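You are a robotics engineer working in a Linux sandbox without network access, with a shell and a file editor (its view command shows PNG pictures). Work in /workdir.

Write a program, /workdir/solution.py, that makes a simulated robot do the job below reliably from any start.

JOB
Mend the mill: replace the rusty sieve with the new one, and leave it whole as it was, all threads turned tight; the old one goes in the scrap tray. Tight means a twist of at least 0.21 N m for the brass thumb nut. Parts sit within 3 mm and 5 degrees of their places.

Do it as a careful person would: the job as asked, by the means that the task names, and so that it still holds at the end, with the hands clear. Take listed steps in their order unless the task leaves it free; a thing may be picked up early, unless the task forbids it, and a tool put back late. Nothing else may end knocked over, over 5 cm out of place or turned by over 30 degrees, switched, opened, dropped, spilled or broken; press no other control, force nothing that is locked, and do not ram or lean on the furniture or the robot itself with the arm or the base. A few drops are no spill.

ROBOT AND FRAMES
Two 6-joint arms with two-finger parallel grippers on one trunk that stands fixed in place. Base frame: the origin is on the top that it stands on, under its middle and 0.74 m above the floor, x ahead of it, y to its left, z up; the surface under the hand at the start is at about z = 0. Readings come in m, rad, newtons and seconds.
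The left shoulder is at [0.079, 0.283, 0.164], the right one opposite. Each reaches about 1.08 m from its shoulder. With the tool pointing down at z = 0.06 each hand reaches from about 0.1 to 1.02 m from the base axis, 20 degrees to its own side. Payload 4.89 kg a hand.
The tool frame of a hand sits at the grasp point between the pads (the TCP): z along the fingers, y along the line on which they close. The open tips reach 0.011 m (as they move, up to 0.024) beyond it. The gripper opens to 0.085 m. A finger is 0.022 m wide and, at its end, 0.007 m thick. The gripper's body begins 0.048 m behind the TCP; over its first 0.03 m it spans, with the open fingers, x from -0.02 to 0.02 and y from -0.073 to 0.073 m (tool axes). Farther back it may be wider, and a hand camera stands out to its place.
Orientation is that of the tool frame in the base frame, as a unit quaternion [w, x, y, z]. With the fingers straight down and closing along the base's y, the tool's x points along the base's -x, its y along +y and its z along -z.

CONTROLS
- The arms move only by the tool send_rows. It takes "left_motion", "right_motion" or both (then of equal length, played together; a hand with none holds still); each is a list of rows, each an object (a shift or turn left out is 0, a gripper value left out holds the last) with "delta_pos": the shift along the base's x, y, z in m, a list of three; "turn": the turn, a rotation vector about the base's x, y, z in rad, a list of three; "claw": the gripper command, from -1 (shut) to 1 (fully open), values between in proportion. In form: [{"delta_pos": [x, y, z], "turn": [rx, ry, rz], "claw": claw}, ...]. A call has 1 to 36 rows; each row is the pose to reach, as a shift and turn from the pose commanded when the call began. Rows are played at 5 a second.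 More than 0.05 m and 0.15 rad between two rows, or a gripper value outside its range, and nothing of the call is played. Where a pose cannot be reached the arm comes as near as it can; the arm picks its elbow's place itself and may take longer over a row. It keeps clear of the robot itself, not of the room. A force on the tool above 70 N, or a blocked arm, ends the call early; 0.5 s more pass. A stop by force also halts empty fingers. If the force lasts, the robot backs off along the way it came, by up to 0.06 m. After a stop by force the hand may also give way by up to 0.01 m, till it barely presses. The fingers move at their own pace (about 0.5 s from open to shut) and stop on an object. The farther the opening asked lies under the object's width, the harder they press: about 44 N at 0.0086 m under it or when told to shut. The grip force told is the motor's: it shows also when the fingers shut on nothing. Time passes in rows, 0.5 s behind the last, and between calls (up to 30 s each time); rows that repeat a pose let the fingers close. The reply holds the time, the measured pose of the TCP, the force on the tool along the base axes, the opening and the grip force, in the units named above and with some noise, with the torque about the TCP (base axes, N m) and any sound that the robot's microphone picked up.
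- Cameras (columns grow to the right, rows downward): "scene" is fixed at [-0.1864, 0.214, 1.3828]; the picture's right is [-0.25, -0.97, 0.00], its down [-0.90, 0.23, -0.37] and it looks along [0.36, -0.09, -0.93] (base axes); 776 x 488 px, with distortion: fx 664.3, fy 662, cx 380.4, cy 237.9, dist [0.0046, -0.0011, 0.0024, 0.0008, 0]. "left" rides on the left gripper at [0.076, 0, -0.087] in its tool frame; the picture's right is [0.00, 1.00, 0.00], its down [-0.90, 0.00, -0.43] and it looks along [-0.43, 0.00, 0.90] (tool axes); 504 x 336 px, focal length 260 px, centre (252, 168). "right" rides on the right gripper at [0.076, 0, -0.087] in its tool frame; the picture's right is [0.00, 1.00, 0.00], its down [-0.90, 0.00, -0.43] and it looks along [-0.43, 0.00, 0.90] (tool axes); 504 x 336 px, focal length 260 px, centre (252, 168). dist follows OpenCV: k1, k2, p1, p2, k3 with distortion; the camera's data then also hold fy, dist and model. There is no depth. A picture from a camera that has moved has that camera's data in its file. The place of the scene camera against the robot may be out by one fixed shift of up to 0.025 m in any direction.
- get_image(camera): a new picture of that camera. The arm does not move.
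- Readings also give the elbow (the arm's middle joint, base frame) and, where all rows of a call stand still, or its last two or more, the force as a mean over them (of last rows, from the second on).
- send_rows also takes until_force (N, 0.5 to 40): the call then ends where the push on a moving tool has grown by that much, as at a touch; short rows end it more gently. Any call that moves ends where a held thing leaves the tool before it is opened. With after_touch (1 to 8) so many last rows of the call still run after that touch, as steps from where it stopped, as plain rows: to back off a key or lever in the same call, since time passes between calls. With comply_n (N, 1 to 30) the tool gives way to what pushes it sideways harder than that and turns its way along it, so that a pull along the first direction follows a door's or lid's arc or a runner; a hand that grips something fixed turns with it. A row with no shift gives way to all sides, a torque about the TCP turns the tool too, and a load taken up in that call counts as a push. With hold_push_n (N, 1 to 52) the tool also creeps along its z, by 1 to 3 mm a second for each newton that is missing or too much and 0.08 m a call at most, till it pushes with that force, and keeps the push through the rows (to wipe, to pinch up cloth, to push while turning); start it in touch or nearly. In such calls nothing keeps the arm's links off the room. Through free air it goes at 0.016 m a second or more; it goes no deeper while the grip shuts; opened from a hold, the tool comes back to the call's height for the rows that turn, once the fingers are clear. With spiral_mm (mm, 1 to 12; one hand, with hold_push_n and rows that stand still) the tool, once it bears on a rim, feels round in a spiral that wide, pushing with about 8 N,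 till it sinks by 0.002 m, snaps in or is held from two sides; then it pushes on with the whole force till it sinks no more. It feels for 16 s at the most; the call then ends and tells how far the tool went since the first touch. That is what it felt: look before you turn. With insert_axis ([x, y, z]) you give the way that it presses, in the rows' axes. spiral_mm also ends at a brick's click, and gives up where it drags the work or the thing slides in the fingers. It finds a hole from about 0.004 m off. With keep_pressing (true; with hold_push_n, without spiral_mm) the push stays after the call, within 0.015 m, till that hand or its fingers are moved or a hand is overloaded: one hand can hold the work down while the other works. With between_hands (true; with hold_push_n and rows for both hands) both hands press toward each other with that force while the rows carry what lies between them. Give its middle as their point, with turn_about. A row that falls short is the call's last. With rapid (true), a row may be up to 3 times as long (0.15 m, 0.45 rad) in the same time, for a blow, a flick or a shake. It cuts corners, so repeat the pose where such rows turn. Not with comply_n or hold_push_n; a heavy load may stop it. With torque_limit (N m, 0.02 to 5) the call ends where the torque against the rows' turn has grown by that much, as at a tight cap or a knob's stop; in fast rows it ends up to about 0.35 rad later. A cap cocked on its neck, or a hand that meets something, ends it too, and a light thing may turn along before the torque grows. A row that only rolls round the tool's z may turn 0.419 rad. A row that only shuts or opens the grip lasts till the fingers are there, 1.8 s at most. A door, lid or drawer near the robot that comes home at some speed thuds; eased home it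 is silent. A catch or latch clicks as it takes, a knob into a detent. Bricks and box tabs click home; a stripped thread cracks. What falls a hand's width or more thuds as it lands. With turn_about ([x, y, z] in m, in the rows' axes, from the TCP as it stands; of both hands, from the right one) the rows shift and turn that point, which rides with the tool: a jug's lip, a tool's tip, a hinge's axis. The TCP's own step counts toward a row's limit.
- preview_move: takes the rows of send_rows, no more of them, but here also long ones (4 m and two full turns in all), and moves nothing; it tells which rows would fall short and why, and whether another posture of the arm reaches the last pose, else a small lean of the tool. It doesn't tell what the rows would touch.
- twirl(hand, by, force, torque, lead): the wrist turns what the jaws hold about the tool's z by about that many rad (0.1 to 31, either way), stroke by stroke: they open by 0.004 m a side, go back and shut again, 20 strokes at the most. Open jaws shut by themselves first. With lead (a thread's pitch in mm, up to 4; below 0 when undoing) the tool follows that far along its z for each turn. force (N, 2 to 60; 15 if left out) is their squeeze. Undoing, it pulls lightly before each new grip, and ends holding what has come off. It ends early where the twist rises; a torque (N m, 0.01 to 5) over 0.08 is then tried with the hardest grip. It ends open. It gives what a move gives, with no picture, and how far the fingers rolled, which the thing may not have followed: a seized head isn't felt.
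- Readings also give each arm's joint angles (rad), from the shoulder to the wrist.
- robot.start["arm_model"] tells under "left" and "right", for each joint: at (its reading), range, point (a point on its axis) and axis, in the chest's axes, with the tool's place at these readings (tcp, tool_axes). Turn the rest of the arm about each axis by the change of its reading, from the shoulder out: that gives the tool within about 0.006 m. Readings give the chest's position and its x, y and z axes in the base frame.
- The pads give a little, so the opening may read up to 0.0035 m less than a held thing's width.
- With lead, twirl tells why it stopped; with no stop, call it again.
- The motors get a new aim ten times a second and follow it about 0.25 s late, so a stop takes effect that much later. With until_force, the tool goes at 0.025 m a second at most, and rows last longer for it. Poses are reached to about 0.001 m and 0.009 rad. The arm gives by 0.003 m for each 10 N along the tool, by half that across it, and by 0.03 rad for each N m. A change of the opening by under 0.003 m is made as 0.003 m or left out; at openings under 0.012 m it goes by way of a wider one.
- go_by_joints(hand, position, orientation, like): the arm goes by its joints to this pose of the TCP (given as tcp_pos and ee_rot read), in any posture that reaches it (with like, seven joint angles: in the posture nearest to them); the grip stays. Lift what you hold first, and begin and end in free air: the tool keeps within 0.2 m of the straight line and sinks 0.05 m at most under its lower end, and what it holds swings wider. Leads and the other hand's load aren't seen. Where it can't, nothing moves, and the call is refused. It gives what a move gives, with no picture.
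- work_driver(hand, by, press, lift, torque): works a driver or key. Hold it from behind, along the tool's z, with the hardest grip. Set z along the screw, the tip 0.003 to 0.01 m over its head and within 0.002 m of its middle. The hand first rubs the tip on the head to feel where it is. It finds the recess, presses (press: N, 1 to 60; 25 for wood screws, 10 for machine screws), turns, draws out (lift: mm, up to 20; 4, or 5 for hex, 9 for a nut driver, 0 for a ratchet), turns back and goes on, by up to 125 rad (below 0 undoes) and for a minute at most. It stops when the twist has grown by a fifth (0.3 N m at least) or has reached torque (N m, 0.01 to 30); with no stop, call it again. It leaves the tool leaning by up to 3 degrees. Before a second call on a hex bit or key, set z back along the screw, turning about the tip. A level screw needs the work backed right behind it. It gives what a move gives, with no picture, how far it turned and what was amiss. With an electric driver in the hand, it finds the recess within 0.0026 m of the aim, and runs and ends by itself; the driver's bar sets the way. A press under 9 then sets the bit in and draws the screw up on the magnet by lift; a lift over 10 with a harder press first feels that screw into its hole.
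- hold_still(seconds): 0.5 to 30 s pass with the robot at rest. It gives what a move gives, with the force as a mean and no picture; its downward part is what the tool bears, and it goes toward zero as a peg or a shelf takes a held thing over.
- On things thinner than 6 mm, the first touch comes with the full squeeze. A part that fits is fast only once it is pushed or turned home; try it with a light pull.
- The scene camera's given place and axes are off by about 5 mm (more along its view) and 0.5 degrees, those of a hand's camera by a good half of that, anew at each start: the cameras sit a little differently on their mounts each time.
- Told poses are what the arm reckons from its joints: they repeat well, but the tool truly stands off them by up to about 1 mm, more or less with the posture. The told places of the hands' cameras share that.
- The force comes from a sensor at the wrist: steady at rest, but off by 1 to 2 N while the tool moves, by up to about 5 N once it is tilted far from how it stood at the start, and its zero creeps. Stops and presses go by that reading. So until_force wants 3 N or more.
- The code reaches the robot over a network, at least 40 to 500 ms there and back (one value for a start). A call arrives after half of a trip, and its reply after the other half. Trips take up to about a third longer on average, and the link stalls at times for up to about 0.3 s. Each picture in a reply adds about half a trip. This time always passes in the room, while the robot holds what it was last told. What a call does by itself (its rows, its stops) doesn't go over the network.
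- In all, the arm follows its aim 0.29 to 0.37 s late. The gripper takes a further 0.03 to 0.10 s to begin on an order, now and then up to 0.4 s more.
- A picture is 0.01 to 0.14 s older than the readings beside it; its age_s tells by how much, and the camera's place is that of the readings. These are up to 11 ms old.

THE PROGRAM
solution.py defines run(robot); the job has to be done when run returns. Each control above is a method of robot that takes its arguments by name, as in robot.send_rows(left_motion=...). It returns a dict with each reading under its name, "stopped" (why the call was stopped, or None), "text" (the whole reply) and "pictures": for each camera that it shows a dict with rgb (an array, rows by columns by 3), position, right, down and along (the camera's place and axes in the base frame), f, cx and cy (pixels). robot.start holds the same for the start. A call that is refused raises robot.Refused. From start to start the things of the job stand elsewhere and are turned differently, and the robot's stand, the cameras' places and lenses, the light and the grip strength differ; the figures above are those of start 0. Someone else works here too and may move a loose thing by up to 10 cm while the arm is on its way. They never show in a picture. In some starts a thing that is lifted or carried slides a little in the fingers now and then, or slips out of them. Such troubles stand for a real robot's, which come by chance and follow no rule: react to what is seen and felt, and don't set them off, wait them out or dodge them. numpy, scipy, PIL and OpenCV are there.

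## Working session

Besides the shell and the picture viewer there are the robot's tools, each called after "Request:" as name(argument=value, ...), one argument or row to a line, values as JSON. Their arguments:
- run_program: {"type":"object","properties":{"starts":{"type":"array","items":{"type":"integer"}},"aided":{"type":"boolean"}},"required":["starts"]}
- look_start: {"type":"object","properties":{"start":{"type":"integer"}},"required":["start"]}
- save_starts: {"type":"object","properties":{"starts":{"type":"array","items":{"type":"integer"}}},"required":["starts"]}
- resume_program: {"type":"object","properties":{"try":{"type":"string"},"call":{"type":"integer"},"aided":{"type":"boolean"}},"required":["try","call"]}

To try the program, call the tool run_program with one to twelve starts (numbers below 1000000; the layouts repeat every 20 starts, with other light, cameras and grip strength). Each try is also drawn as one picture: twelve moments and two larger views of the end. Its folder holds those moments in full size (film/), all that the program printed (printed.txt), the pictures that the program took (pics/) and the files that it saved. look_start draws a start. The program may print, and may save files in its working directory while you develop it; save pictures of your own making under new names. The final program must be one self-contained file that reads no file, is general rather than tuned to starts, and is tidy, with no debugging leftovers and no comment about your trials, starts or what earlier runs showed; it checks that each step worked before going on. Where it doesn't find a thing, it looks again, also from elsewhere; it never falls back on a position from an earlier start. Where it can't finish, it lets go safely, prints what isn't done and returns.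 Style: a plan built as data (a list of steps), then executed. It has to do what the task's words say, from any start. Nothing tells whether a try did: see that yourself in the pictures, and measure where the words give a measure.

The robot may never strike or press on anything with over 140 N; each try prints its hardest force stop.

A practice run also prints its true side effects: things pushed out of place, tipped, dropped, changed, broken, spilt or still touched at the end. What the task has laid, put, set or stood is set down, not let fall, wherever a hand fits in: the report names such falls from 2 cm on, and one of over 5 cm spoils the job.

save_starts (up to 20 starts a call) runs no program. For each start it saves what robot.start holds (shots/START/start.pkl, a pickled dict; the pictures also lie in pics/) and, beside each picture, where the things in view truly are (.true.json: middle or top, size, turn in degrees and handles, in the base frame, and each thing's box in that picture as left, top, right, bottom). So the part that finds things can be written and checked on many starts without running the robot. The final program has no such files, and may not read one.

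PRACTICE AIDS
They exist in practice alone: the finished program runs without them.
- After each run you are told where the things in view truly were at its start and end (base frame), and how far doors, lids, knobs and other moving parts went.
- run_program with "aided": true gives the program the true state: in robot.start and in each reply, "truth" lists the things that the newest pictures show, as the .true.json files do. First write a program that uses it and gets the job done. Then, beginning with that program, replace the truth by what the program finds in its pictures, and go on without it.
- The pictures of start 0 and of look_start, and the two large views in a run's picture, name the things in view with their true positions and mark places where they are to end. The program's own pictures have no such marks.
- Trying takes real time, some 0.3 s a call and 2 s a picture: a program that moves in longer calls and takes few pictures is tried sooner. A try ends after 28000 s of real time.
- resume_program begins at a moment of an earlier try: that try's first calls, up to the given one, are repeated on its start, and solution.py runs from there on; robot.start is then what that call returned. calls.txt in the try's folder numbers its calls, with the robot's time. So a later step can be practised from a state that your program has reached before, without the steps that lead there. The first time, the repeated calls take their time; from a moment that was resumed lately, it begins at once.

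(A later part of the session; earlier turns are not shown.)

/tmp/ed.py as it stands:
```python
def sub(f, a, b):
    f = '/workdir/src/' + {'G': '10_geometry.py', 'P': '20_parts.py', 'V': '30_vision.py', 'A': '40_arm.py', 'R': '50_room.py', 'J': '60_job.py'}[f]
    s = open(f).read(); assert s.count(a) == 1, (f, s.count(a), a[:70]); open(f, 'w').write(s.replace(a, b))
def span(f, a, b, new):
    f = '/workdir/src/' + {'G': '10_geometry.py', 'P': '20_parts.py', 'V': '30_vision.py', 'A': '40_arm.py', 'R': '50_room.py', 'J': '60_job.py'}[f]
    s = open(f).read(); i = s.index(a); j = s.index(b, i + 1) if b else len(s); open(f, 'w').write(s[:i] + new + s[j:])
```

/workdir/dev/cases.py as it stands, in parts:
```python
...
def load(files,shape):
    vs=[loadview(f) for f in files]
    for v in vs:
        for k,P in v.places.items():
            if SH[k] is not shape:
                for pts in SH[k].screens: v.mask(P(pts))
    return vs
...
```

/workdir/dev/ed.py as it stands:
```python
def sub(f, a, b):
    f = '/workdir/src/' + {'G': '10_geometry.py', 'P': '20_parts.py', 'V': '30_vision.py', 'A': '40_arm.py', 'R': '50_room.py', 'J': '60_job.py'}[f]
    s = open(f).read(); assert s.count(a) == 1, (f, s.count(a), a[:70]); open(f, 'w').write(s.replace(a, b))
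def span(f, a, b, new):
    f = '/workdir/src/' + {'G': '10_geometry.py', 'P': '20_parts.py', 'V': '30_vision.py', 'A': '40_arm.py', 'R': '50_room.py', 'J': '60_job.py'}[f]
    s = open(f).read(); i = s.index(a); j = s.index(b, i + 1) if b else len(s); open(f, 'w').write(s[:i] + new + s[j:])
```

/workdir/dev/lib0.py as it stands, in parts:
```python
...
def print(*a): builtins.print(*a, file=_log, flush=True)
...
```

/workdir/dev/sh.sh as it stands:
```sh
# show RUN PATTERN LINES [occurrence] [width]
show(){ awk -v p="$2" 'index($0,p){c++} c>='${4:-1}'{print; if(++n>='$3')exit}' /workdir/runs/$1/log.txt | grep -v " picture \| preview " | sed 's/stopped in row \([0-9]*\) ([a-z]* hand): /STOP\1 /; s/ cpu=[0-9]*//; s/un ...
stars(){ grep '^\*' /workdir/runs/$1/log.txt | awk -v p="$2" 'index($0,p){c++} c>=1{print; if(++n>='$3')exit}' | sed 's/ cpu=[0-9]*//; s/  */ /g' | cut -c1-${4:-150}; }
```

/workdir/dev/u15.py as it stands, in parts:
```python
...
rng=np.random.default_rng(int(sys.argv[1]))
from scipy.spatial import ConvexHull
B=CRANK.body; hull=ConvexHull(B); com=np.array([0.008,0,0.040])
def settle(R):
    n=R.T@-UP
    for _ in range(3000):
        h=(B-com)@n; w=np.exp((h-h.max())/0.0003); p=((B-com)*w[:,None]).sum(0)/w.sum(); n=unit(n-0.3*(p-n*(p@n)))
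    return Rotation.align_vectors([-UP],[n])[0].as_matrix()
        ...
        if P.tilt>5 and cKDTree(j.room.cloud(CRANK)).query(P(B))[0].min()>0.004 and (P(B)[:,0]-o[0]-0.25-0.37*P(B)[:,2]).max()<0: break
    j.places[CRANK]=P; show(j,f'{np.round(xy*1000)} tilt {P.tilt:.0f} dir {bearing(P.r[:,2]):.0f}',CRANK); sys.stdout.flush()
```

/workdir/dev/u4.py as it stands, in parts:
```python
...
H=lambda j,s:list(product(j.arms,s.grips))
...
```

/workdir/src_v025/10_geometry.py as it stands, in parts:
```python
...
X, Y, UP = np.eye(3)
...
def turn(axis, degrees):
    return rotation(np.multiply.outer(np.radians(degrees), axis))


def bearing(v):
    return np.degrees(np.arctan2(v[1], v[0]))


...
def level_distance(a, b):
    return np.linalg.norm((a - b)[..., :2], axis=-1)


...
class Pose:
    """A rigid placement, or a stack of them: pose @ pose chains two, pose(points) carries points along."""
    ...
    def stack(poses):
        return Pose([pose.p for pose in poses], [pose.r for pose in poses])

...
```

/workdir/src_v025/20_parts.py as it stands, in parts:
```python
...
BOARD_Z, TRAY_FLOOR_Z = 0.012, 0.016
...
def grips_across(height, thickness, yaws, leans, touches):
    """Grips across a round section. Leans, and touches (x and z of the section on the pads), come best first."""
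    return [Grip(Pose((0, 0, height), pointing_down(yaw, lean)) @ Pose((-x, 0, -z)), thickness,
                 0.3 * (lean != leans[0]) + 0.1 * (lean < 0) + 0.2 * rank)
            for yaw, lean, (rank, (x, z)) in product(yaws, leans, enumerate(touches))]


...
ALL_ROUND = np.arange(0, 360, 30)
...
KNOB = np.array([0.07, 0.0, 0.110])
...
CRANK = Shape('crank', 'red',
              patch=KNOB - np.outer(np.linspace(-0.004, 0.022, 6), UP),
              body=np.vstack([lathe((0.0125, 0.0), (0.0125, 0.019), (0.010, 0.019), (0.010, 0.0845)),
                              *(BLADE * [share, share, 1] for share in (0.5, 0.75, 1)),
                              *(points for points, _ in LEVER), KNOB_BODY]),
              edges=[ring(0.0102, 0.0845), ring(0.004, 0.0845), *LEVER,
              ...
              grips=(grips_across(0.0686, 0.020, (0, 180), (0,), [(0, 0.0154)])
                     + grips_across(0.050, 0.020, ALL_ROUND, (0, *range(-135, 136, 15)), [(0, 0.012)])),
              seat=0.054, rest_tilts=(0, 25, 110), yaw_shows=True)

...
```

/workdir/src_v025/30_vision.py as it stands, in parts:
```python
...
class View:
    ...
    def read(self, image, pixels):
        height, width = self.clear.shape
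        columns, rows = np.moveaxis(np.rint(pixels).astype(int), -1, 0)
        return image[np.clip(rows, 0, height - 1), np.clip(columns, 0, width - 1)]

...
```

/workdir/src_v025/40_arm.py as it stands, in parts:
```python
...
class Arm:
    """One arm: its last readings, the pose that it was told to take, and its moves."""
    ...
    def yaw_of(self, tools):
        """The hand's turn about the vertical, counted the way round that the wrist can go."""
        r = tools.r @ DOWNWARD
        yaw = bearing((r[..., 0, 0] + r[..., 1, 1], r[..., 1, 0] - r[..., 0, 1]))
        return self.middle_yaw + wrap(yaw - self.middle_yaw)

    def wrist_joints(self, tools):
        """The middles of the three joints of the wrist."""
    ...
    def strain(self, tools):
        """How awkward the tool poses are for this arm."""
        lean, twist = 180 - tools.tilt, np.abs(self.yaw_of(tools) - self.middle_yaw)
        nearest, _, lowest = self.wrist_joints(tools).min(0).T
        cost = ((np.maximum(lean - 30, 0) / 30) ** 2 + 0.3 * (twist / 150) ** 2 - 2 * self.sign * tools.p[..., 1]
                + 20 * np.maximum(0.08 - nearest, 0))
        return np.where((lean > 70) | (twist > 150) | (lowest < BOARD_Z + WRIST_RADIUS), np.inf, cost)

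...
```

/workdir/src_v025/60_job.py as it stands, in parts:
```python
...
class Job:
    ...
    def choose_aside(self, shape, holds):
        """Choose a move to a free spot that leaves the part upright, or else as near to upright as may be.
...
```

```bash
cd /workdir; echo "                 0 3 6 9 2 5 8 1 4 7 0 3"; awk '{printf "%5s %5s %s %s ", $1,$2,$3,$4; for(i=5;i<=NF;i++) printf " %s",$i; print ""}' runs/026_start0/map.txt; grep -o "(row [0-9]*: [a-z' ]*" runs/026_start0/log.txt | sed 's/(row [0-9]*: //' | sort | uniq -c
```

```text
                 0 3 6 9 2 5 8 1 4 7 0 3
 0.35 -0.27 l 60  Y Y Y Y . t . . . . . .
 0.35 -0.27 l 75  . Y Y l . t . . . . . .
 0.35 -0.27 l 88  . l . l . t . . . . . .
 0.35 -0.27 r 60  Y Y Y Y Y Y . t . Y Y Y
 0.35 -0.27 r 75  Y Y Y Y Y . . t . Y Y Y
 0.35 -0.27 r 88  l l l l l . . t . l l l
 0.35 -0.14 l 60  Y Y Y Y Y t Y . Y . . Y
 0.35 -0.14 l 75  Y Y Y l l t . . . . . .
 0.35 -0.14 l 88  l l l l . t . . . . . .
 0.35 -0.14 r 60  Y Y Y Y Y . Y t . Y Y Y
 0.35 -0.14 r 75  Y Y Y Y Y . . t . Y Y Y
 0.35 -0.14 r 88  l l l l l . . t . l l l
 0.35   0.0 l 60  Y Y Y Y Y t Y Y Y Y Y Y
 0.35   0.0 l 75  Y Y Y Y . t . Y . Y Y Y
 0.35   0.0 l 88  l l l . . t . . . l l l
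 0.35   0.0 r 60  Y Y Y Y Y Y Y t Y Y Y Y
 0.35   0.0 r 75  Y Y Y Y . Y . t . Y Y Y
 0.35   0.0 r 88  l l l l . . . t . . l l
 0.43 -0.27 l 60  . Y Y Y Y t . . . . . .
 0.43 -0.27 l 75  . Y Y l l t . . . . . .
 0.43 -0.27 l 88  . . l l . t . . . . . .
 0.43 -0.27 r 60  Y Y Y Y Y Y . t . Y Y Y
 0.43 -0.27 r 75  Y Y Y Y Y . . t Y Y Y Y
 0.43 -0.27 r 88  l l l l . . . t l l l l
 0.43 -0.14 l 60  Y Y Y Y Y t Y . . . . .
 0.43 -0.14 l 75  . Y Y l l t . . . . . .
 0.43 -0.14 l 88  . l l l . t . . . . . .
 0.43 -0.14 r 60  Y Y Y Y Y . Y t . Y Y Y
 0.43 -0.14 r 75  Y Y Y Y Y . . t . Y Y Y
 0.43 -0.14 r 88  l l l l l . . t . l l l
 0.43   0.0 l 60  Y Y Y Y Y t Y . Y Y Y Y
 0.43   0.0 l 75  Y Y Y Y l t . . Y Y Y Y
 0.43   0.0 l 88  l l l . . t . . l l . .
 0.43   0.0 r 60  Y Y Y Y Y . Y t Y Y Y Y
 0.43   0.0 r 75  Y Y Y Y Y . . t l Y Y Y
 0.43   0.0 r 88  l . . l l . . t . . l l
     50 joint 
      6 the arm can't take that pose from this posture
     51 the arm would meet the other arm
     41 the arm would meet the robot's body
```

```bash
cd /workdir; . dev/sh.sh; show 025_start72 "take 98/20" 60 1 170 | grep -v "^#.*\] l \[[0-9. ]* 2[0-9][0-9]\.[0-9 ]*\]" | head -48
```

```text
* choose left margin 0.002 thick 0.02 cost 0.30 take 98/20 leave -63/5 exits 3 crank p=[436.1 213.5 60.8] yaw=38.6 tilt=110.0 merit=0.00
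* confirm crank p=[508.9 261.4 57.3] yaw=-160.1 tilt=116.5 merit=1.06 ERR=[ 0.5 0.7 -0.1] trueyaw=-160.0 truetilt=116
#590 [1254] l [507.7 205.1 84.4] yaw=98/20 w=38.4 F=[-0.5, 0.6, -0.1] Mz=0.03 {'uf': 6} 
* confirm crank p=[508.7 262. 58.4] yaw=-159.9 tilt=116.7 merit=1.02 ERR=[0.4 1.4 0.7] trueyaw=-160.0 truetilt=116
#592 [1255] l [506.8 206. 84.5] yaw=98/21 w=38.4 F=[-0.8, 1.1, 0.0] Mz=0.01 
#593 [1258] l [516.7 216.1 46.6] yaw=98/21 w=38.4 F=[0.3, 0.7, 0.1] Mz=0.06 {'uf': 5} 
#594 [1259] l [516.7 216.1 46.5] yaw=98/20 w=19.0 F=[0.9, 0.9, 0.2] Mz=0.06 
* confirm crank p=[508.8 261.8 58.3] yaw=-159.8 tilt=116.7 merit=0.82 ERR=[-0. 0.2 0.3] trueyaw=-160.0 truetilt=115
#596 [1261] l [516.6 216.5 53.5] yaw=98/21 w=19.0 F=[-0.3, 1.2, -0.3] Mz=0.01 {'uf': 5} 
#597 [1263] l [502.8 229.8 53.6] yaw=98/21 w=19.0 F=[-0.4, 0.8, -1.3] Mz=0.03 {'uf': 5} 
#598 [1265] l [502.8 230.1 94.7] yaw=98/21 w=10.5 F=[-0.8, 1.5, 0.1] Mz=-0.04 {'uf': 5} STOP9 the held thing left the tool; 
* !!!!! put the crank back: the crank slipped out of the fingers
#599 [1266] l [502.7 230.1 94.6] yaw=98/21 w=38.4 F=[-1.2, 1.6, -0.1] Mz=-0.05 
#600 [1268] l [492.8 220.3 133. ] yaw=98/21 w=38.4 F=[-0.1, 1.3, -0.6] Mz=0.0 
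#602 [1274] l [419.9 420.2 360.7] yaw=0/0 w=38.4 F=[-0.4, 0.7, 1.0] Mz=0.02 
#604 [1277] r [314.7 1.6 385.6] yaw=0/25 w=85.3 F=[1.9, 0.0, -0.2] Mz=-0.01 
* mill mill p=[283.3 1.8 0. ] yaw=42.8 tilt=0.0 merit=0.88 ERR=[-1.1 -0.3 0. ] trueyaw=-92.0 truetilt=0
#606 [1280] r [ 419.8 -420. 359.7] yaw=0/0 w=85.3 F=[0.2, 0.7, 0.1] Mz=-0.02 
* hunt far crank p=[560.1 268.4 45.8] yaw=155.0 tilt=108.6 merit=0.82 ERR=[ 1.2 0.3 -1.9] trueyaw=155.0 truetilt=108
#629 [1324] l [504.1 228.6 131.2] yaw=-15/0 w=85.3 F=[-1.5, 1.2, 1.5] Mz=0.03 {'uf': 6} 
#634 [1333] l [469.1 253. 115.9] yaw=-30/25 w=85.3 F=[-0.2, 0.6, 0.3] Mz=0.0 {'uf': 6} 
* hunt near crank p=[559.4 268.4 47.3] yaw=155.4 tilt=108.6 merit=0.84 ERR=[ 0.9 -0.1 -0.4] trueyaw=155.0 truetilt=108
* choose left margin 0.0005 thick 0.02 cost 0.30 take 47/49 leave -63/5 exits 3 crank p=[436.1 213.5 64.2] yaw=58.1 tilt=110.0 merit=0.00
* confirm crank p=[558.7 268.7 47.3] yaw=155.7 tilt=108.6 merit=0.97 ERR=[ 0.5 0. -0.5] trueyaw=155.0 truetilt=108
#644 [1375] l [503. 246.9 65.3] yaw=47/49 w=29.9 F=[-0.2, 3.2, -1.5] Mz=-0.25 {'uf': 6} 
* confirm crank p=[559.2 268.9 47.5] yaw=155.8 tilt=108.7 merit=0.71 ERR=[ 1.2 0.1 -0.5] trueyaw=155.0 truetilt=108
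#646 [1376] l [504.4 246.5 65.1] yaw=47/50 w=29.9 F=[-0.3, 2.3, -1.3] Mz=-0.17 
#647 [1378] l [525. 233.6 44.3] yaw=47/50 w=29.9 F=[0.6, 2.2, -0.8] Mz=-0.24 {'uf': 5} STOP5 the force on the tool changed 
```

```bash
cd /workdir; python3 - <<'EOF'
import sys; sys.path.insert(0,'dev')
from ed import *
sub(A,"(lean > 70) |","(lean > 82) |")
sub(P,"(0, *range(-135, 136, 15)), [(0, 0.012)])),","(0, *range(-140, 141, 10)), [(0, 0.012)])),")
sub(P,"rest_tilts=(0, 25, 110)","rest_tilts=(0, 110)")
EOF
(python3 dev/u15.py 1 12 > /tmp/a.txt & python3 dev/u15.py 2 12 > /tmp/b.txt; wait); cat /tmp/a.txt /tmp/b.txt | cut -c1-200
```

```text
[ 150. -254.] tilt 116 dir 82 right thick 0.02 cost 0.40 entry 28 take 79/28 leave 60/65 [ 147.32 -281.96   31.92] 25 room 0.0215 0.03 exits 1 0.4s
[ 170. -278.] tilt 116 dir -11 right thick 0.02 cost 0.40 entry 20 take -17/20 leave -60/5 [ 131.81 -211.17   60.8 ] 110 room 0.03 0.03 exits 1 0.5s
[ 142. -274.] tilt 115 dir -153 left thick 0.02 cost 0.40 entry 56 take -152/56 leave -90/60 [ 40. 260.  12.] 0 room 0.0094 0.03 exits 1 0.8s
[ 170. -246.] tilt 116 dir -84 right thick 0.02 cost 0.40 entry 58 take -84/58 leave 0/60 [ 120. -260.   12.] 0 room 0.0006 0.0061 exits 1 0.3s
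[ 151. -191.] tilt 109 dir -117 right thick 0.02 cost 0.30 entry 22 take 65/22 leave 60/20 [ 188.19 -171.17   55.35] 110 room 0.03 0.03 exits 1 3.6s
[ 151. -277.] tilt 116 dir 17 right thick 0.02 cost 0.40 entry 29 take 20/29 leave 60/65 [ 147.32 -281.96   31.23] 25 room 0.0066 0.03 exits 1 0.3s
[ 154. -248.] tilt 115 dir -29 right thick 0.02 cost 0.40 entry 28 take -32/28 leave 60/65 [ 147.32 -261.96   31.92] 25 room 0.0195 0.03 exits 1 0.3s
[ 130. -281.] tilt 116 dir -178 right thick 0.02 cost 0.30 entry 42 take 1/42 leave -60/50 [ 172.68 -281.96   31.92] 25 room 0.0151 0.0203 exits 1 0.3s
[ 111. -240.] tilt 115 dir 73 right thick 0.02 cost 0.40 entry 42 take 72/42 leave 60/50 [ 147.32 -281.96   31.92] 25 room 0.0065 0.03 exits 1 0.3s
[ 152. -223.] tilt 116 dir 93 right thick 0.02 cost 0.40 entry 43 take 94/43 leave 60/50 [ 147.32 -281.96   31.23] 25 room 0.0105 0.03 exits 1 0.4s
[  77. -250.] tilt 109 dir 51 right thick 0.02 cost 0.40 entry 19 take 46/19 leave -60/5 [ 131.81 -211.17   56.4 ] 110 room 0.0042 0.03 exits 1 2.4s
[ 133. -210.] tilt 109 dir -132 right thick 0.02 cost 0.30 entry 22 take 50/22 leave 60/20 [ 148.19 -211.17   55.35] 110 room 0.03 0.03 exits 1 2.7s
[ 115. -266.] tilt 116 dir 123 right thick 0.02 cost 0.30 entry 43 take -56/43 leave -60/50 [ 172.68 -281.96   31.23] 25 room 0.0078 0.02 exits 1 0.4s
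[ 163. -221.] tilt 116 dir 141 right thick 0.02 cost 0.30 entry 43 take -37/43 leave -60/50 [ 172.68 -281.96   31.23] 25 room 0.0125 0.02 exits 1 0.4s
[ 134. -185.] tilt 109 dir -125 right thick 0.02 cost 0.30 entry 22 take 57/22 leave 60/20 [ 188.19 -171.17   55.35] 110 room 0.03 0.03 exits 1 2.9s
[ 184. -227.] tilt 115 dir -95 right thick 0.02 cost 0.40 entry 56 take -95/56 leave -0/60 [ 120. -260.   12.] 0 room 0.03 0.0061 exits 1 0.2s
[ 170. -235.] tilt 116 dir -9 right thick 0.02 cost 0.40 entry 19 take -15/19 leave -60/5 [  91.81 -211.17   60.8 ] 110 room 0.03 0.03 exits 1 0.5s
[ 110. -262.] tilt 116 dir -85 right thick 0.02 cost 0.40 entry 57 take -84/57 leave -0/60 [ 120. -260.   12.] 0 room 0.0045 0.0061 exits 1 0.3s
[ 171. -201.] tilt 109 dir 19 right thick 0.02 cost 0.40 entry 19 take 14/19 leave -60/5 [  91.81 -211.17   56.4 ] 110 room 0.0282 0.03 exits 1 2.0s
[ 166. -260.] tilt 116 dir -165 left thick 0.02 cost 0.40 entry 57 take -166/57 leave -90/60 [ 40. 260.  12.] 0 room 0.0148 0.03 exits 1 0.8s
[ 161. -171.] tilt 116 dir -177 right thick 0.02 cost 0.30 entry 31 take 7/31 leave -90/65 [ 160.   -245.36   30.91] 25 room 0.0182 0.03 exits 1 0.4s
[ 119. -187.] tilt 116 dir 89 right thick 0.02 cost 0.40 entry 31 take 85/31 leave 60/65 [ 107.32 -281.96   28.9 ] 25 room 0.0284 0.03 exits 1 0.4s
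[ 116. -172.] tilt 116 dir 31 right thick 0.02 cost 0.40 entry 29 take 34/29 leave 0/65 [  94.64 -260.     31.23] 25 room 0.0079 0.0068 exits 1 0.8s
[ 137. -192.] tilt 116 dir -178 right thick 0.02 cost 0.30 entry 43 take 3/43 leave 90/50 [ 160.   -194.64   31.23] 25 room 0.0075 0.03 exits 1 0.3sTraceback (most recent call last):
  File "<stdin>", line 3, in <module>
NameError: name 'A' is not defined
```

```bash
cd /workdir; cat dev/ed.py; ls -la dev/ | head -50
```

```text
def sub(f, a, b):
    f = '/workdir/src/' + {'G': '10_geometry.py', 'P': '20_parts.py', 'V': '30_vision.py', 'A': '40_arm.py', 'R': '50_room.py', 'J': '60_job.py'}[f]
    s = open(f).read(); assert s.count(a) == 1, (f, s.count(a), a[:70]); open(f, 'w').write(s.replace(a, b))
def span(f, a, b, new):
    f = '/workdir/src/' + {'G': '10_geometry.py', 'P': '20_parts.py', 'V': '30_vision.py', 'A': '40_arm.py', 'R': '50_room.py', 'J': '60_job.py'}[f]
    s = open(f).read(); i = s.index(a); j = s.index(b, i + 1) if b else len(s); open(f, 'w').write(s[:i] + new + s[j:])
total 252
drwxr-xr-x  2 agent agent  4096 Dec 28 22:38 .
drwxr-xr-x 13 agent agent  4096 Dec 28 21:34 ..
-rw-r--r--  1 agent agent  7936 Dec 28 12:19 a1.py
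-rw-r--r--  1 agent agent  1070 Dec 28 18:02 b2.py
-rw-r--r--  1 agent agent  1266 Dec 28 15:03 bench.py
-rw-r--r--  1 agent agent   467 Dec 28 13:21 build.py
-rw-r--r--  1 agent agent 50883 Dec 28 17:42 cases.pkl
-rw-r--r--  1 agent agent  1418 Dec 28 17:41 cases.py
-rw-r--r--  1 agent agent  1737 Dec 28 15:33 drop.py
-rw-r--r--  1 agent agent   240 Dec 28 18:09 drop_nut.py
-rw-r--r--  1 agent agent   541 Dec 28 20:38 drop_nut2.py
-rw-r--r--  1 agent agent  1601 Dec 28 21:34 drop_real.py
-rw-r--r--  1 agent agent   161 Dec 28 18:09 drop_sieves.py
-rw-r--r--  1 agent agent  1289 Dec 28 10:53 e1.py
-rw-r--r--  1 agent agent   631 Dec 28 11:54 e10.py
-rw-r--r--  1 agent agent  1399 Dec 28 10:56 e2.py
-rw-r--r--  1 agent agent   744 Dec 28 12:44 e20.py
-rw-r--r--  1 agent agent   841 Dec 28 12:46 e21.py
-rw-r--r--  1 agent agent  1181 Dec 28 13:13 e22.py
-rw-r--r--  1 agent agent  2633 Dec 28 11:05 e3.py
-rw-r--r--  1 agent agent   385 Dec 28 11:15 e4.py
-rw-r--r--  1 agent agent  2222 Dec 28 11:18 e5.py
-rw-r--r--  1 agent agent  1207 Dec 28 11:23 e6.py
-rw-r--r--  1 agent agent  1760 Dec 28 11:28 e7.py
-rw-r--r--  1 agent agent   566 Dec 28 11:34 e8.py
-rw-r--r--  1 agent agent   983 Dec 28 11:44 e9.py
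-rw-r--r--  1 agent agent   569 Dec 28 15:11 ed.py
-rw-r--r--  1 agent agent  1779 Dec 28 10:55 geo.py
-rw-r--r--  1 agent agent  3241 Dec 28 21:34 hook.py
-rw-r--r--  1 agent agent  4294 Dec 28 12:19 lib0.py
-rw-r--r--  1 agent agent   760 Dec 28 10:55 mont.py
-rw-r--r--  1 agent agent  5650 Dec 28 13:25 mounts.pkl
-rw-r--r--  1 agent agent  3265 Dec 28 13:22 off.py
-rw-r--r--  1 agent agent   399 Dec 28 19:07 pics.py
-rw-r--r--  1 agent agent   899 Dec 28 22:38 reachmap.py
-rw-r--r--  1 agent agent   484 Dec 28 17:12 sh.sh
-rw-r--r--  1 agent agent   959 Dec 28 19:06 slips.py
-rw-r--r--  1 agent agent   563 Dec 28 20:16 track.py
-rw-r--r--  1 agent agent  1145 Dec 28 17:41 truth.py
-rw-r--r--  1 agent agent  1468 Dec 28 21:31 u10.py
-rw-r--r--  1 agent agent  1403 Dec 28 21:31 u11.py
-rw-r--r--  1 agent agent   956 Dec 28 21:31 u12.py
-rw-r--r--  1 agent agent   623 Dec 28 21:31 u13.py
-rw-r--r--  1 agent agent   612 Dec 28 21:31 u14.py
-rw-r--r--  1 agent agent  1222 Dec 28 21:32 u15.py
-rw-r--r--  1 agent agent  1312 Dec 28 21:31 u4.py
-rw-r--r--  1 agent agent  1564 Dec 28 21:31 u8.py
-rw-r--r--  1 agent agent  1400 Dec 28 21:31 u9.py
```

```bash
cd /workdir; python3 - <<'EOF'
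import sys; sys.path.insert(0,'dev')
from ed import *
sub('A',"(lean > 70) |","(lean > 82) |")
sub('P',"(0, *range(-135, 136, 15)), [(0, 0.012)])),","(0, *range(-140, 141, 10)), [(0, 0.012)])),")
sub('P',"rest_tilts=(0, 25, 110)","rest_tilts=(0, 110)")
EOF
cat >> dev/off.py <<'EOF'
def _fakereach(arm, ways):
    last = arm.wrist_joints(Pose.stack(ways))[2]
    return bool(((last[:, 1] * arm.sign > -0.27) & ((level_distance(last, arm.base) > 0.19) & (np.hypot(*last.T[:2]) > 0.2) | (last[:, 2] > 0.25))).all())
Arm.reaches = _fakereach
EOF
(python3 dev/u15.py 1 12 > /tmp/a.txt & python3 dev/u15.py 2 12 > /tmp/b.txt; wait); cat /tmp/a.txt /tmp/b.txt | cut -c1-200
```

```text
[ 150. -254.] tilt 116 dir 82 right thick 0.02 cost 0.30 entry 38 take -100/38 leave -90/80 [ 160. -260.   12.] 0 room 0.0114 0.03 exits 1 0.4s
[ 170. -278.] tilt 116 dir -11 right thick 0.02 cost 0.40 entry 23 take -17/23 leave -60/10 [ 131.81 -211.17   60.8 ] 110 room 0.0244 0.03 exits 1 0.6s
[ 142. -274.] tilt 115 dir -153 right thick 0.02 cost 0.30 entry 37 take 26/37 leave -90/80 [ 160. -260.   12.] 0 room 0.0235 0.03 exits 1 0.4s
[ 170. -246.] tilt 116 dir -84 right thick 0.02 cost 0.30 entry 38 take 98/38 leave -60/80 [ 120. -260.   12.] 0 room 0.0089 0.0265 exits 1 0.7s
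[ 151. -191.] tilt 109 dir -117 right thick 0.02 cost 0.30 entry 22 take 65/22 leave 60/20 [ 188.19 -171.17   55.35] 110 room 0.03 0.03 exits 1 0.9s
[ 151. -277.] tilt 116 dir 17 right thick 0.02 cost 0.40 entry 23 take 12/23 leave -60/10 [ 131.81 -211.17   60.8 ] 110 room 0.0158 0.03 exits 1 0.6s
[ 154. -248.] tilt 115 dir -29 right thick 0.02 cost 0.40 entry 28 take -32/28 leave -60/20 [ 131.81 -191.17   61.11] 110 room 0.0195 0.03 exits 1 0.7s
[ 130. -281.] tilt 116 dir -178 right thick 0.02 cost 0.30 entry 47 take 2/47 leave -90/70 [ 160. -260.   12.] 0 room 0.0112 0.03 exits 1 0.3s
[ 111. -240.] tilt 115 dir 73 right thick 0.02 cost 0.30 entry 37 take -108/37 leave -90/80 [ 160. -260.   12.] 0 room 0.0169 0.03 exits 1 0.4s
[ 152. -223.] tilt 116 dir 93 right thick 0.02 cost 0.30 entry 13 take -82/13 leave 60/0 [ 188.19 -211.17   61.11] 110 room 0.03 0.03 exits 1 1.3s
[  77. -250.] tilt 109 dir 51 right thick 0.02 cost 0.40 entry 18 take 45/18 leave -60/0 [ 131.81 -211.17   56.4 ] 110 room 0.0044 0.03 exits 1 1.4s
[ 133. -210.] tilt 109 dir -132 right thick 0.02 cost 0.30 entry 22 take 50/22 leave 60/20 [ 148.19 -211.17   55.35] 110 room 0.03 0.03 exits 1 0.7s
[ 115. -266.] tilt 116 dir 123 right thick 0.02 cost 0.30 entry 38 take -55/38 leave -90/80 [ 160. -260.   12.] 0 room 0.0101 0.03 exits 1 0.4s
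[ 163. -221.] tilt 116 dir 141 right thick 0.02 cost 0.30 entry 38 take -37/38 leave -90/80 [ 160. -260.   12.] 0 room 0.0228 0.03 exits 1 0.5s
[ 134. -185.] tilt 109 dir -125 right thick 0.02 cost 0.30 entry 22 take 57/22 leave 60/20 [ 188.19 -171.17   55.35] 110 room 0.03 0.03 exits 1 0.8s
[ 184. -227.] tilt 115 dir -95 right thick 0.02 cost 0.40 entry 56 take -95/56 leave -0/60 [ 120. -260.   12.] 0 room 0.03 0.0061 exits 1 0.3s
[ 170. -235.] tilt 116 dir -9 right thick 0.02 cost 0.40 entry 23 take -14/23 leave -60/10 [  91.81 -211.17   60.8 ] 110 room 0.0248 0.03 exits 1 0.7s
[ 110. -262.] tilt 116 dir -85 right thick 0.02 cost 0.30 entry 38 take 93/38 leave -60/80 [ 120. -260.   12.] 0 room 0.0091 0.0265 exits 1 0.7s
[ 171. -201.] tilt 109 dir 19 right thick 0.02 cost 0.40 entry 18 take 13/18 leave -60/0 [  91.81 -211.17   56.4 ] 110 room 0.03 0.03 exits 1 0.7s
[ 166. -260.] tilt 116 dir -165 right thick 0.02 cost 0.30 entry 38 take 17/38 leave -90/80 [ 160. -260.   12.] 0 room 0.0277 0.03 exits 1 0.3s
[ 161. -171.] tilt 116 dir -177 right thick 0.02 cost 0.30 entry 31 take 7/31 leave 60/20 [ 188.19 -171.17   56.4 ] 110 room 0.0182 0.03 exits 1 0.6s
[ 119. -187.] tilt 116 dir 89 right thick 0.02 cost 0.40 entry 17 take 82/17 leave -60/0 [  91.81 -211.17   60.8 ] 110 room 0.0275 0.03 exits 1 0.9s
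[ 116. -172.] tilt 116 dir 31 left thick 0.02 cost 0.30 entry 38 take -148/38 leave 60/80 [ 40. 260.  12.] 0 room 0.0066 0.03 exits 1 5.9s
[ 137. -192.] tilt 116 dir -178 right thick 0.02 cost 0.30 entry 38 take 3/38 leave -60/80 [ 120. -260.   12.] 0 room 0.0164 0.0265 exits 1 0.4s
```

```bash
cd /workdir; python3 - <<'EOF'
s=open('dev/u15.py').read()
s=s[:s.index("    j.places[CRANK]=P; show")]+'''    out=f'{np.round(xy*1000)}'
    for move in range(4):
        j.places[CRANK]=P; t=time.time()
        try: arm,g,rest=j.choose_aside(CRANK,H(j,CRANK))
        except Trouble: out+=' FAIL'; break
        a,b=P@g.tool,rest@g.tool
        out+=f' | {P.tilt:.0f}@{bearing(P.r[:,2]):.0f} {arm.side[0]} {arm.yaw_of(a):.0f}/{180-a.tilt:.0f}>{arm.yaw_of(b):.0f}/{180-b.tilt:.0f} {np.round((rest.p-o)[:2]*1000)} {time.time()-t:.0f}s'
        if rest.tilt<1: out+=' OK'; break
        S=settle(rest.r); zr=bearing(rest.r[:,2])-bearing(S[:,2]); Q=Pose(r=turn(UP,zr+rng.normal()*8)@S)
        P=Q+np.r_[rest(com)[:2]-Q(com)[:2]+rng.normal(size=2)*0.008,BOARD_Z-Q(B)[:,2].min()]
    print(out,flush=True)
'''
open('dev/u15.py','w').write(s)
EOF
(python3 dev/u15.py 1 20 > /tmp/a.txt & python3 dev/u15.py 2 20 > /tmp/b.txt; wait); cat /tmp/a.txt /tmp/b.txt | cut -c1-220
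```

```text
[ 150. -254.] | 116@82 r -100/38>-90/80 [ 160. -260.] 0s OK
[ 170. -278.] | 116@-11 r -17/23>-60/10 [ 132. -211.] 1s | 116@-53 r 123/31>60/20 [ 148. -211.] 1s | 116@-123 r 58/48>-60/70 [ 120. -260.] 1s OK
[ 164. -304.] | 116@2 r -4/23>-60/10 [ 132. -211.] 1s | 116@-58 r 118/31>60/20 [ 148. -211.] 1s | 116@-126 r 54/48>-60/70 [ 120. -260.] 1s OK
[ 165. -221.] | 116@140 r -33/17>60/0 [ 188. -191.] 1s | 115@-133 r 45/37>-60/80 [ 120. -260.] 0s OK
[ 185. -213.] | 116@-22 r 151/17>60/0 [ 148. -211.] 1s | 116@-127 r 54/48>-60/70 [ 120. -260.] 1s OK
[  61. -341.] | 109@12 r 6/18>-60/0 [ 132. -211.] 1s | 115@-55 r -54/56>-0/60 [ 120. -260.] 0s OK
[ 154. -248.] | 115@-29 r -32/28>-60/20 [ 132. -191.] 1s | 115@-58 r -57/56>-0/60 [ 120. -260.] 0s OK
[ 196. -232.] | 109@-169 r 13/22>60/20 [ 148. -211.] 1s | 109@-120 r 61/22>60/20 [ 148. -211.] 1s | 109@-122 r 60/22>60/20 [ 148. -211.] 1s | 109@-129 r 53/22>60/20 [ 148. -211.] 1s
[ 137. -272.] | 116@0 r -3/28>-60/20 [ 132. -211.] 1s | 115@-37 r 140/28>60/20 [ 148. -211.] 1s | 115@-126 r 52/37>-60/80 [ 120. -260.] 0s OK
[  77. -250.] | 109@51 r 45/18>-60/0 [ 132. -211.] 1s | 115@-62 r -61/56>-0/60 [ 120. -260.] 0s OK
[ 112. -321.] | 116@-64 r -64/58>60/60 [ 160. -260.] 0s OK
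[ 128. -190.] | 109@-106 r 76/22>90/20 [ 160. -164.] 1s | 109@-97 r 85/22>90/20 [ 160. -164.] 1s | 109@-110 r 72/22>60/20 [ 188. -171.] 1s | 109@-126 r 56/22>60/20 [ 188. -171.] 1s
[ 139. -260.] | 116@26 r 21/23>-60/10 [ 132. -211.] 1s | 116@-71 r -72/58>0/60 [ 120. -260.] 1s OK
[ 128. -305.] | 116@-79 r -78/57>60/60 [ 160. -260.] 0s OK
[ 120. -277.] | 115@-82 r -81/56>60/60 [ 160. -240.] 0s OK
[ 158. -227.] | 115@70 r 65/13>-60/0 [ 132. -211.] 1s | 115@-66 r -66/56>-0/60 [ 120. -260.] 0s OK
[ 164. -134.] | 116@-120 r 61/48>-90/70 [ 160. -220.] 0s OK
[ 153. -184.] | 116@90 r -84/13>60/0 [ 148. -211.] 1s | 116@-125 r 55/48>-60/70 [ 120. -260.] 1s OK
[ 118. -239.] | 116@44 r 39/13>-60/0 [ 132. -211.] 1s | 115@-74 r -73/56>-0/60 [ 120. -260.] 0s OK
[ 146. -249.] | 116@50 r 45/13>-60/0 [ 132. -211.] 1s | 115@-60 r -59/56>-0/60 [ 120. -260.] 0s OK
[ 115. -266.] | 116@123 r -55/38>-90/80 [ 160. -260.] 0s OK
[ 163. -221.] | 116@141 r -37/38>-90/80 [ 160. -260.] 0s OK
[ 134. -185.] | 109@-125 r 57/22>60/20 [ 188. -171.] 1s | 109@-101 r 72/18>60/0 [ 188. -171.] 1s | 115@-126 r 53/47>-90/70 [ 160. -220.] 0s OK
[ 152. -233.] | 109@84 r 78/18>-60/0 [ 132. -211.] 1s | 115@-70 r -69/56>-0/60 [ 120. -260.] 0s OK
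[ 194. -260.] | 116@-99 r -98/57>-0/60 [ 120. -260.] 0s OK
[ 164. -228.] | 115@-150 r 29/47>-60/70 [ 120. -260.] 0s OK
[ 189. -266.] | 116@-111 r -111/57>0/60 [ 120. -260.] 0s OK
[ 173. -200.] | 109@117 r -60/10>60/0 [ 148. -211.] 1s | 109@-118 r 64/22>60/20 [ 148. -211.] 1s | 109@-117 r 65/22>60/20 [ 148. -211.] 1s | 109@-116 r 66/22>60/20 [ 148. -211.] 1s
[ 153. -256.] | 116@-82 r -82/58>0/60 [ 120. -260.] 0s OK
[ 163. -252.] | 115@53 r 48/13>-60/0 [ 132. -211.] 1s | 115@-75 r -75/56>-0/60 [ 120. -260.] 0s OK
[ 137. -192.] | 116@-178 r 3/38>-60/80 [ 120. -260.] 0s OK
[ 113. -276.] | 116@123 r -55/38>-90/80 [ 160. -260.] 0s OK
[ 195. -205.] | 116@-99 r 77/31>60/20 [ 188. -171.] 1s | 116@-131 r 50/48>-90/70 [ 160. -220.] 0s OK
[ 142. -282.] | 109@-80 r 94/18>90/0 [ 160. -184.] 1s | 115@-105 r -105/56>-0/60 [ 120. -260.] 0s OK
[ 190. -254.] | 115@71 r 75/30>-60/20 [ 132. -211.] 1s | 115@-60 r -60/56>-0/60 [ 120. -260.] 0s OK
[ 148. -274.] | 116@-170 r 12/38>-90/80 [ 160. -260.] 0s OK
[ 161. -249.] | 116@-20 r -25/23>-60/10 [  92. -211.] 1s | 116@-74 r -75/58>0/60 [ 120. -260.] 1s OK
[ 132. -144.] | 109@9 r 4/21>-60/10 [ 132. -171.] 1s | 115@-62 r -61/56>-0/60 [ 120. -260.] 0s OK
[ 187. -247.] | 116@121 r -61/38>-90/80 [ 160. -260.] 0s OK
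[ 174. -239.] | 109@110 r -66/10>60/0 [ 188. -211.] 1s | 109@-118 r 64/22>60/20 [ 148. -211.] 1s | 109@-125 r 57/22>60/20 [ 148. -211.] 1s | 109@-118 r 64/22>60/20 [ 148. -211.] 1s
```

```bash
cd /workdir; cat > dev/u16.py <<'EOF'
exec(open('/workdir/dev/off.py').read())
seen=set()
for f in sorted(glob.glob('runs/0[12]*_start*/*.pkl')):
    try: p=pickle.load(open(f,'rb'))
    except Exception: continue
    c=p.get('places',{}).get('crank')
    if c is None: continue
    P=Pose(*c)
    if P.tilt>60 and P.z<0.075:
        key=(f.split('/')[1],tuple(np.round(P.p*20)),round(P.yaw/30))
        if key in seen: continue
        seen.add(key); d=P.r.T@-UP
        print(key[0],np.round(P.p*1000),f'tilt {P.tilt:.0f} down-bearing {bearing(d):.0f} knob z {P(KNOB)[2]*1000:.0f}')
EOF
python3 dev/u16.py | awk '{print $1,$(NF-6),$(NF-5),$(NF-4),$(NF-3),$NF}' | column -c 200
```

```text
bash: column: command not found
```

```bash
cd /workdir; python3 dev/u16.py | awk '{printf "%s t%s b%s k%s; ", $1,$(NF-5),$(NF-3),$NF} END{print ""}' | sed 's/_start/:/g' | fold -w 220
```

```text
019:34 t117 b102 k24; 019:34 t110 b90 k-36; 019:34 t117 b102 k22; 019:40 t115 b90 k11; 023:53 t125 b109 k12; 023:57 t115 b90 k12; 023:60 t108 b-100 k23; 023:60 t108 b-101 k-22; 023:60 t108 b-99 k22; 023:60 t109 b-101 k-2
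3; 025:72 t117 b103 k9; 025:72 t115 b101 k11; 025:72 t117 b117 k36; 025:72 t115 b-102 k10; 025:72 t110 b-90 k-38; 025:72 t115 b-102 k22; 025:72 t116 b103 k22; 025:72 t117 b101 k-37; 025:72 t109 b99 k21; 025:72 t109 b98 k
-26; 025:74 t117 b104 k11; 025:74 t116 b102 k9; 025:74 t115 b91 k11; 025:76 t116 b103 k24; 025:78 t115 b103 k23; 025:78 t115 b101 k23; 025:78 t116 b101 k-36; 025:79 t117 b103 k9; 025:79 t116 b102 k10; 025:79 t115 b91 k10
; 025:79 t116 b91 k10; 025:79 t113 b91 k12; 025:81 t116 b102 k11; 025:81 t110 b90 k-38; 025:81 t117 b104 k23; 025:81 t117 b103 k22; 025:81 t115 b102 k24; 
```

```bash
cd /workdir; python3 - <<'EOF'
import sys; sys.path.insert(0,'dev')
from ed import *
sub('P',"grips_across(0.050, 0.020, ALL_ROUND, (0, *range(-140, 141, 10)), [(0, 0.012)])),","grips_across(0.050, 0.020, ALL_ROUND + 15, (0, *range(-140, 141, 10)), [(0, 0.012)])),")
EOF
sed -i 's/com=np.array(\[0.008,0,0.040\])/com=np.array([0.018,0,0.048])/' dev/u15.py
(python3 dev/u15.py 1 20 > /tmp/a.txt & python3 dev/u15.py 2 20 > /tmp/b.txt; wait); cat /tmp/a.txt /tmp/b.txt | cut -c1-220
```

```text
[ 150. -254.] | 116@82 r -98/46>-75/70 [ 160. -260.] 0s OK
[ 170. -278.] | 117@-12 r -25/30>-45/0 [ 120. -220.] 1s | 117@-38 r 129/30>75/0 [ 135. -206.] 1s | 117@-108 r 72/47>75/70 [ 120. -260.] 0s OK
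[ 164. -304.] | 116@2 r -11/30>-45/0 [ 120. -220.] 1s | 117@-43 r 124/30>75/0 [ 135. -206.] 1s | 117@-111 r 68/47>75/70 [ 120. -260.] 0s OK
[ 165. -221.] | 116@140 r -39/6>45/0 [ 160. -220.] 1s | 115@-148 r 32/35>-75/80 [ 160. -220.] 0s OK
[ 131. -294.] | 117@105 r -76/47>-75/70 [ 160. -260.] 0s OK
[ 185. -213.] | 117@-22 r 145/30>75/0 [ 135. -206.] 1s | 117@-112 r 68/47>75/70 [ 120. -260.] 0s OK
[ 140. -198.] | 117@93 r -87/37>-75/80 [ 160. -240.] 0s OK
[ 127. -225.] | 116@175 r -5/36>-75/80 [ 160. -240.] 1s OK
[ 155. -278.] | 117@-86 r 94/47>-75/70 [ 160. -240.] 0s OK
[ 119. -255.] | 116@-116 r 65/46>75/70 [ 120. -260.] 0s OK
[ 134. -238.] | 116@-94 r 86/46>75/70 [ 120. -260.] 0s OK
[ 158. -246.] | 116@2 r -7/30>-45/10 [ 120. -220.] 1s | 116@-42 r -41/62>75/60 [ 120. -260.] 0s OK
[ 133. -210.] | 116@-95 r 85/46>-75/70 [ 160. -220.] 0s OK
[ 145. -341.] | 117@150 r -30/47>-75/70 [ 160. -260.] 0s OK
[ 150. -221.] | 116@-172 r 9/46>75/70 [ 120. -260.] 0s OK
[ 102. -266.] | 116@-12 r -21/30>-45/10 [ 120. -220.] 1s | 116@-48 r -47/62>75/60 [ 120. -260.] 0s OK
[ 172. -179.] | 116@-4 r -13/30>-45/10 [  80. -220.] 1s | 116@-45 r -44/62>75/60 [ 120. -260.] 0s OK
[ 133. -266.] | 116@-62 r 118/46>75/70 [ 120. -260.] 0s OK
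[ 149. -191.] | 116@-39 r 130/26>105/0 [ 105. -206.] 1s | 116@-78 r 102/46>75/70 [ 120. -260.] 0s OK
[ 128. -228.] | 115@-130 r 51/35>-75/80 [ 120. -260.] 0s OK
[ 115. -266.] | 116@123 r -58/36>-75/80 [ 160. -260.] 0s OK
[ 163. -221.] | 117@141 r -39/37>-75/80 [ 160. -260.] 1s OK
[ 141. -149.] | 116@-111 r 69/46>-75/70 [ 160. -220.] 0s OK
[ 184. -227.] | 116@-95 r 85/46>75/70 [ 120. -260.] 0s OK
[ 170. -235.] | 116@-9 r -0/31>-45/10 [  80. -220.] 1s | 117@-51 r 129/47>75/70 [ 120. -260.] 0s OK
[ 146. -319.] | 117@20 r 7/30>-45/0 [ 120. -220.] 1s | 117@-38 r 129/30>75/0 [ 135. -206.] 1s | 117@-92 r 88/47>75/70 [ 120. -260.] 0s OK
[ 173. -200.] | 116@154 r -26/36>-75/80 [ 160. -220.] 1s OK
[ 177. -207.] | 116@132 r -47/6>45/0 [ 160. -220.] 1s | 115@-151 r 30/35>-75/80 [ 160. -240.] 0s OK
[ 119. -161.] | 116@-32 r -31/26>-45/20 [ 120. -180.] 1s | 115@-39 r 130/26>75/0 [ 135. -206.] 1s | 116@-121 r 59/46>75/70 [ 120. -260.] 0s OK
[ 133. -241.] | 116@93 r -87/36>-75/80 [ 160. -260.] 0s OK
[ 191. -289.] | 116@-118 r 62/46>-75/70 [ 160. -240.] 0s OK
[ 155. -257.] | 115@-107 r 73/45>75/70 [ 120. -260.] 0s OK
[ 127. -295.] | 116@168 r -12/46>-75/70 [ 160. -260.] 0s OK
[ 167. -241.] | 117@47 r 46/7>-45/0 [ 120. -220.] 1s | 117@-39 r 128/30>105/0 [ 105. -206.] 1s | 117@-71 r 109/47>75/70 [ 120. -260.] 0s OK
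[ 157. -208.] | 116@5 r 14/31>-45/10 [  80. -220.] 1s | 117@-52 r 128/37>-75/80 [ 120. -260.] 1s OK
[ 126. -212.] | 117@-59 r 121/37>-75/80 [ 160. -220.] 1s OK
[ 176. -209.] | 117@154 r -26/37>-75/80 [ 160. -260.] 0s OK
[ 133. -256.] | 117@32 r 19/30>-45/0 [ 120. -220.] 1s | 117@-44 r 123/30>75/0 [ 135. -206.] 1s | 117@-96 r 84/47>75/70 [ 120. -260.] 0s OK
[ 122. -250.] | 117@107 r -62/26>45/0 [ 200. -220.] 1s | 117@-129 r 50/47>75/70 [ 120. -260.] 0s OK
[ 147. -233.] | 116@-83 r 97/46>75/70 [ 120. -260.] 0s OK
```

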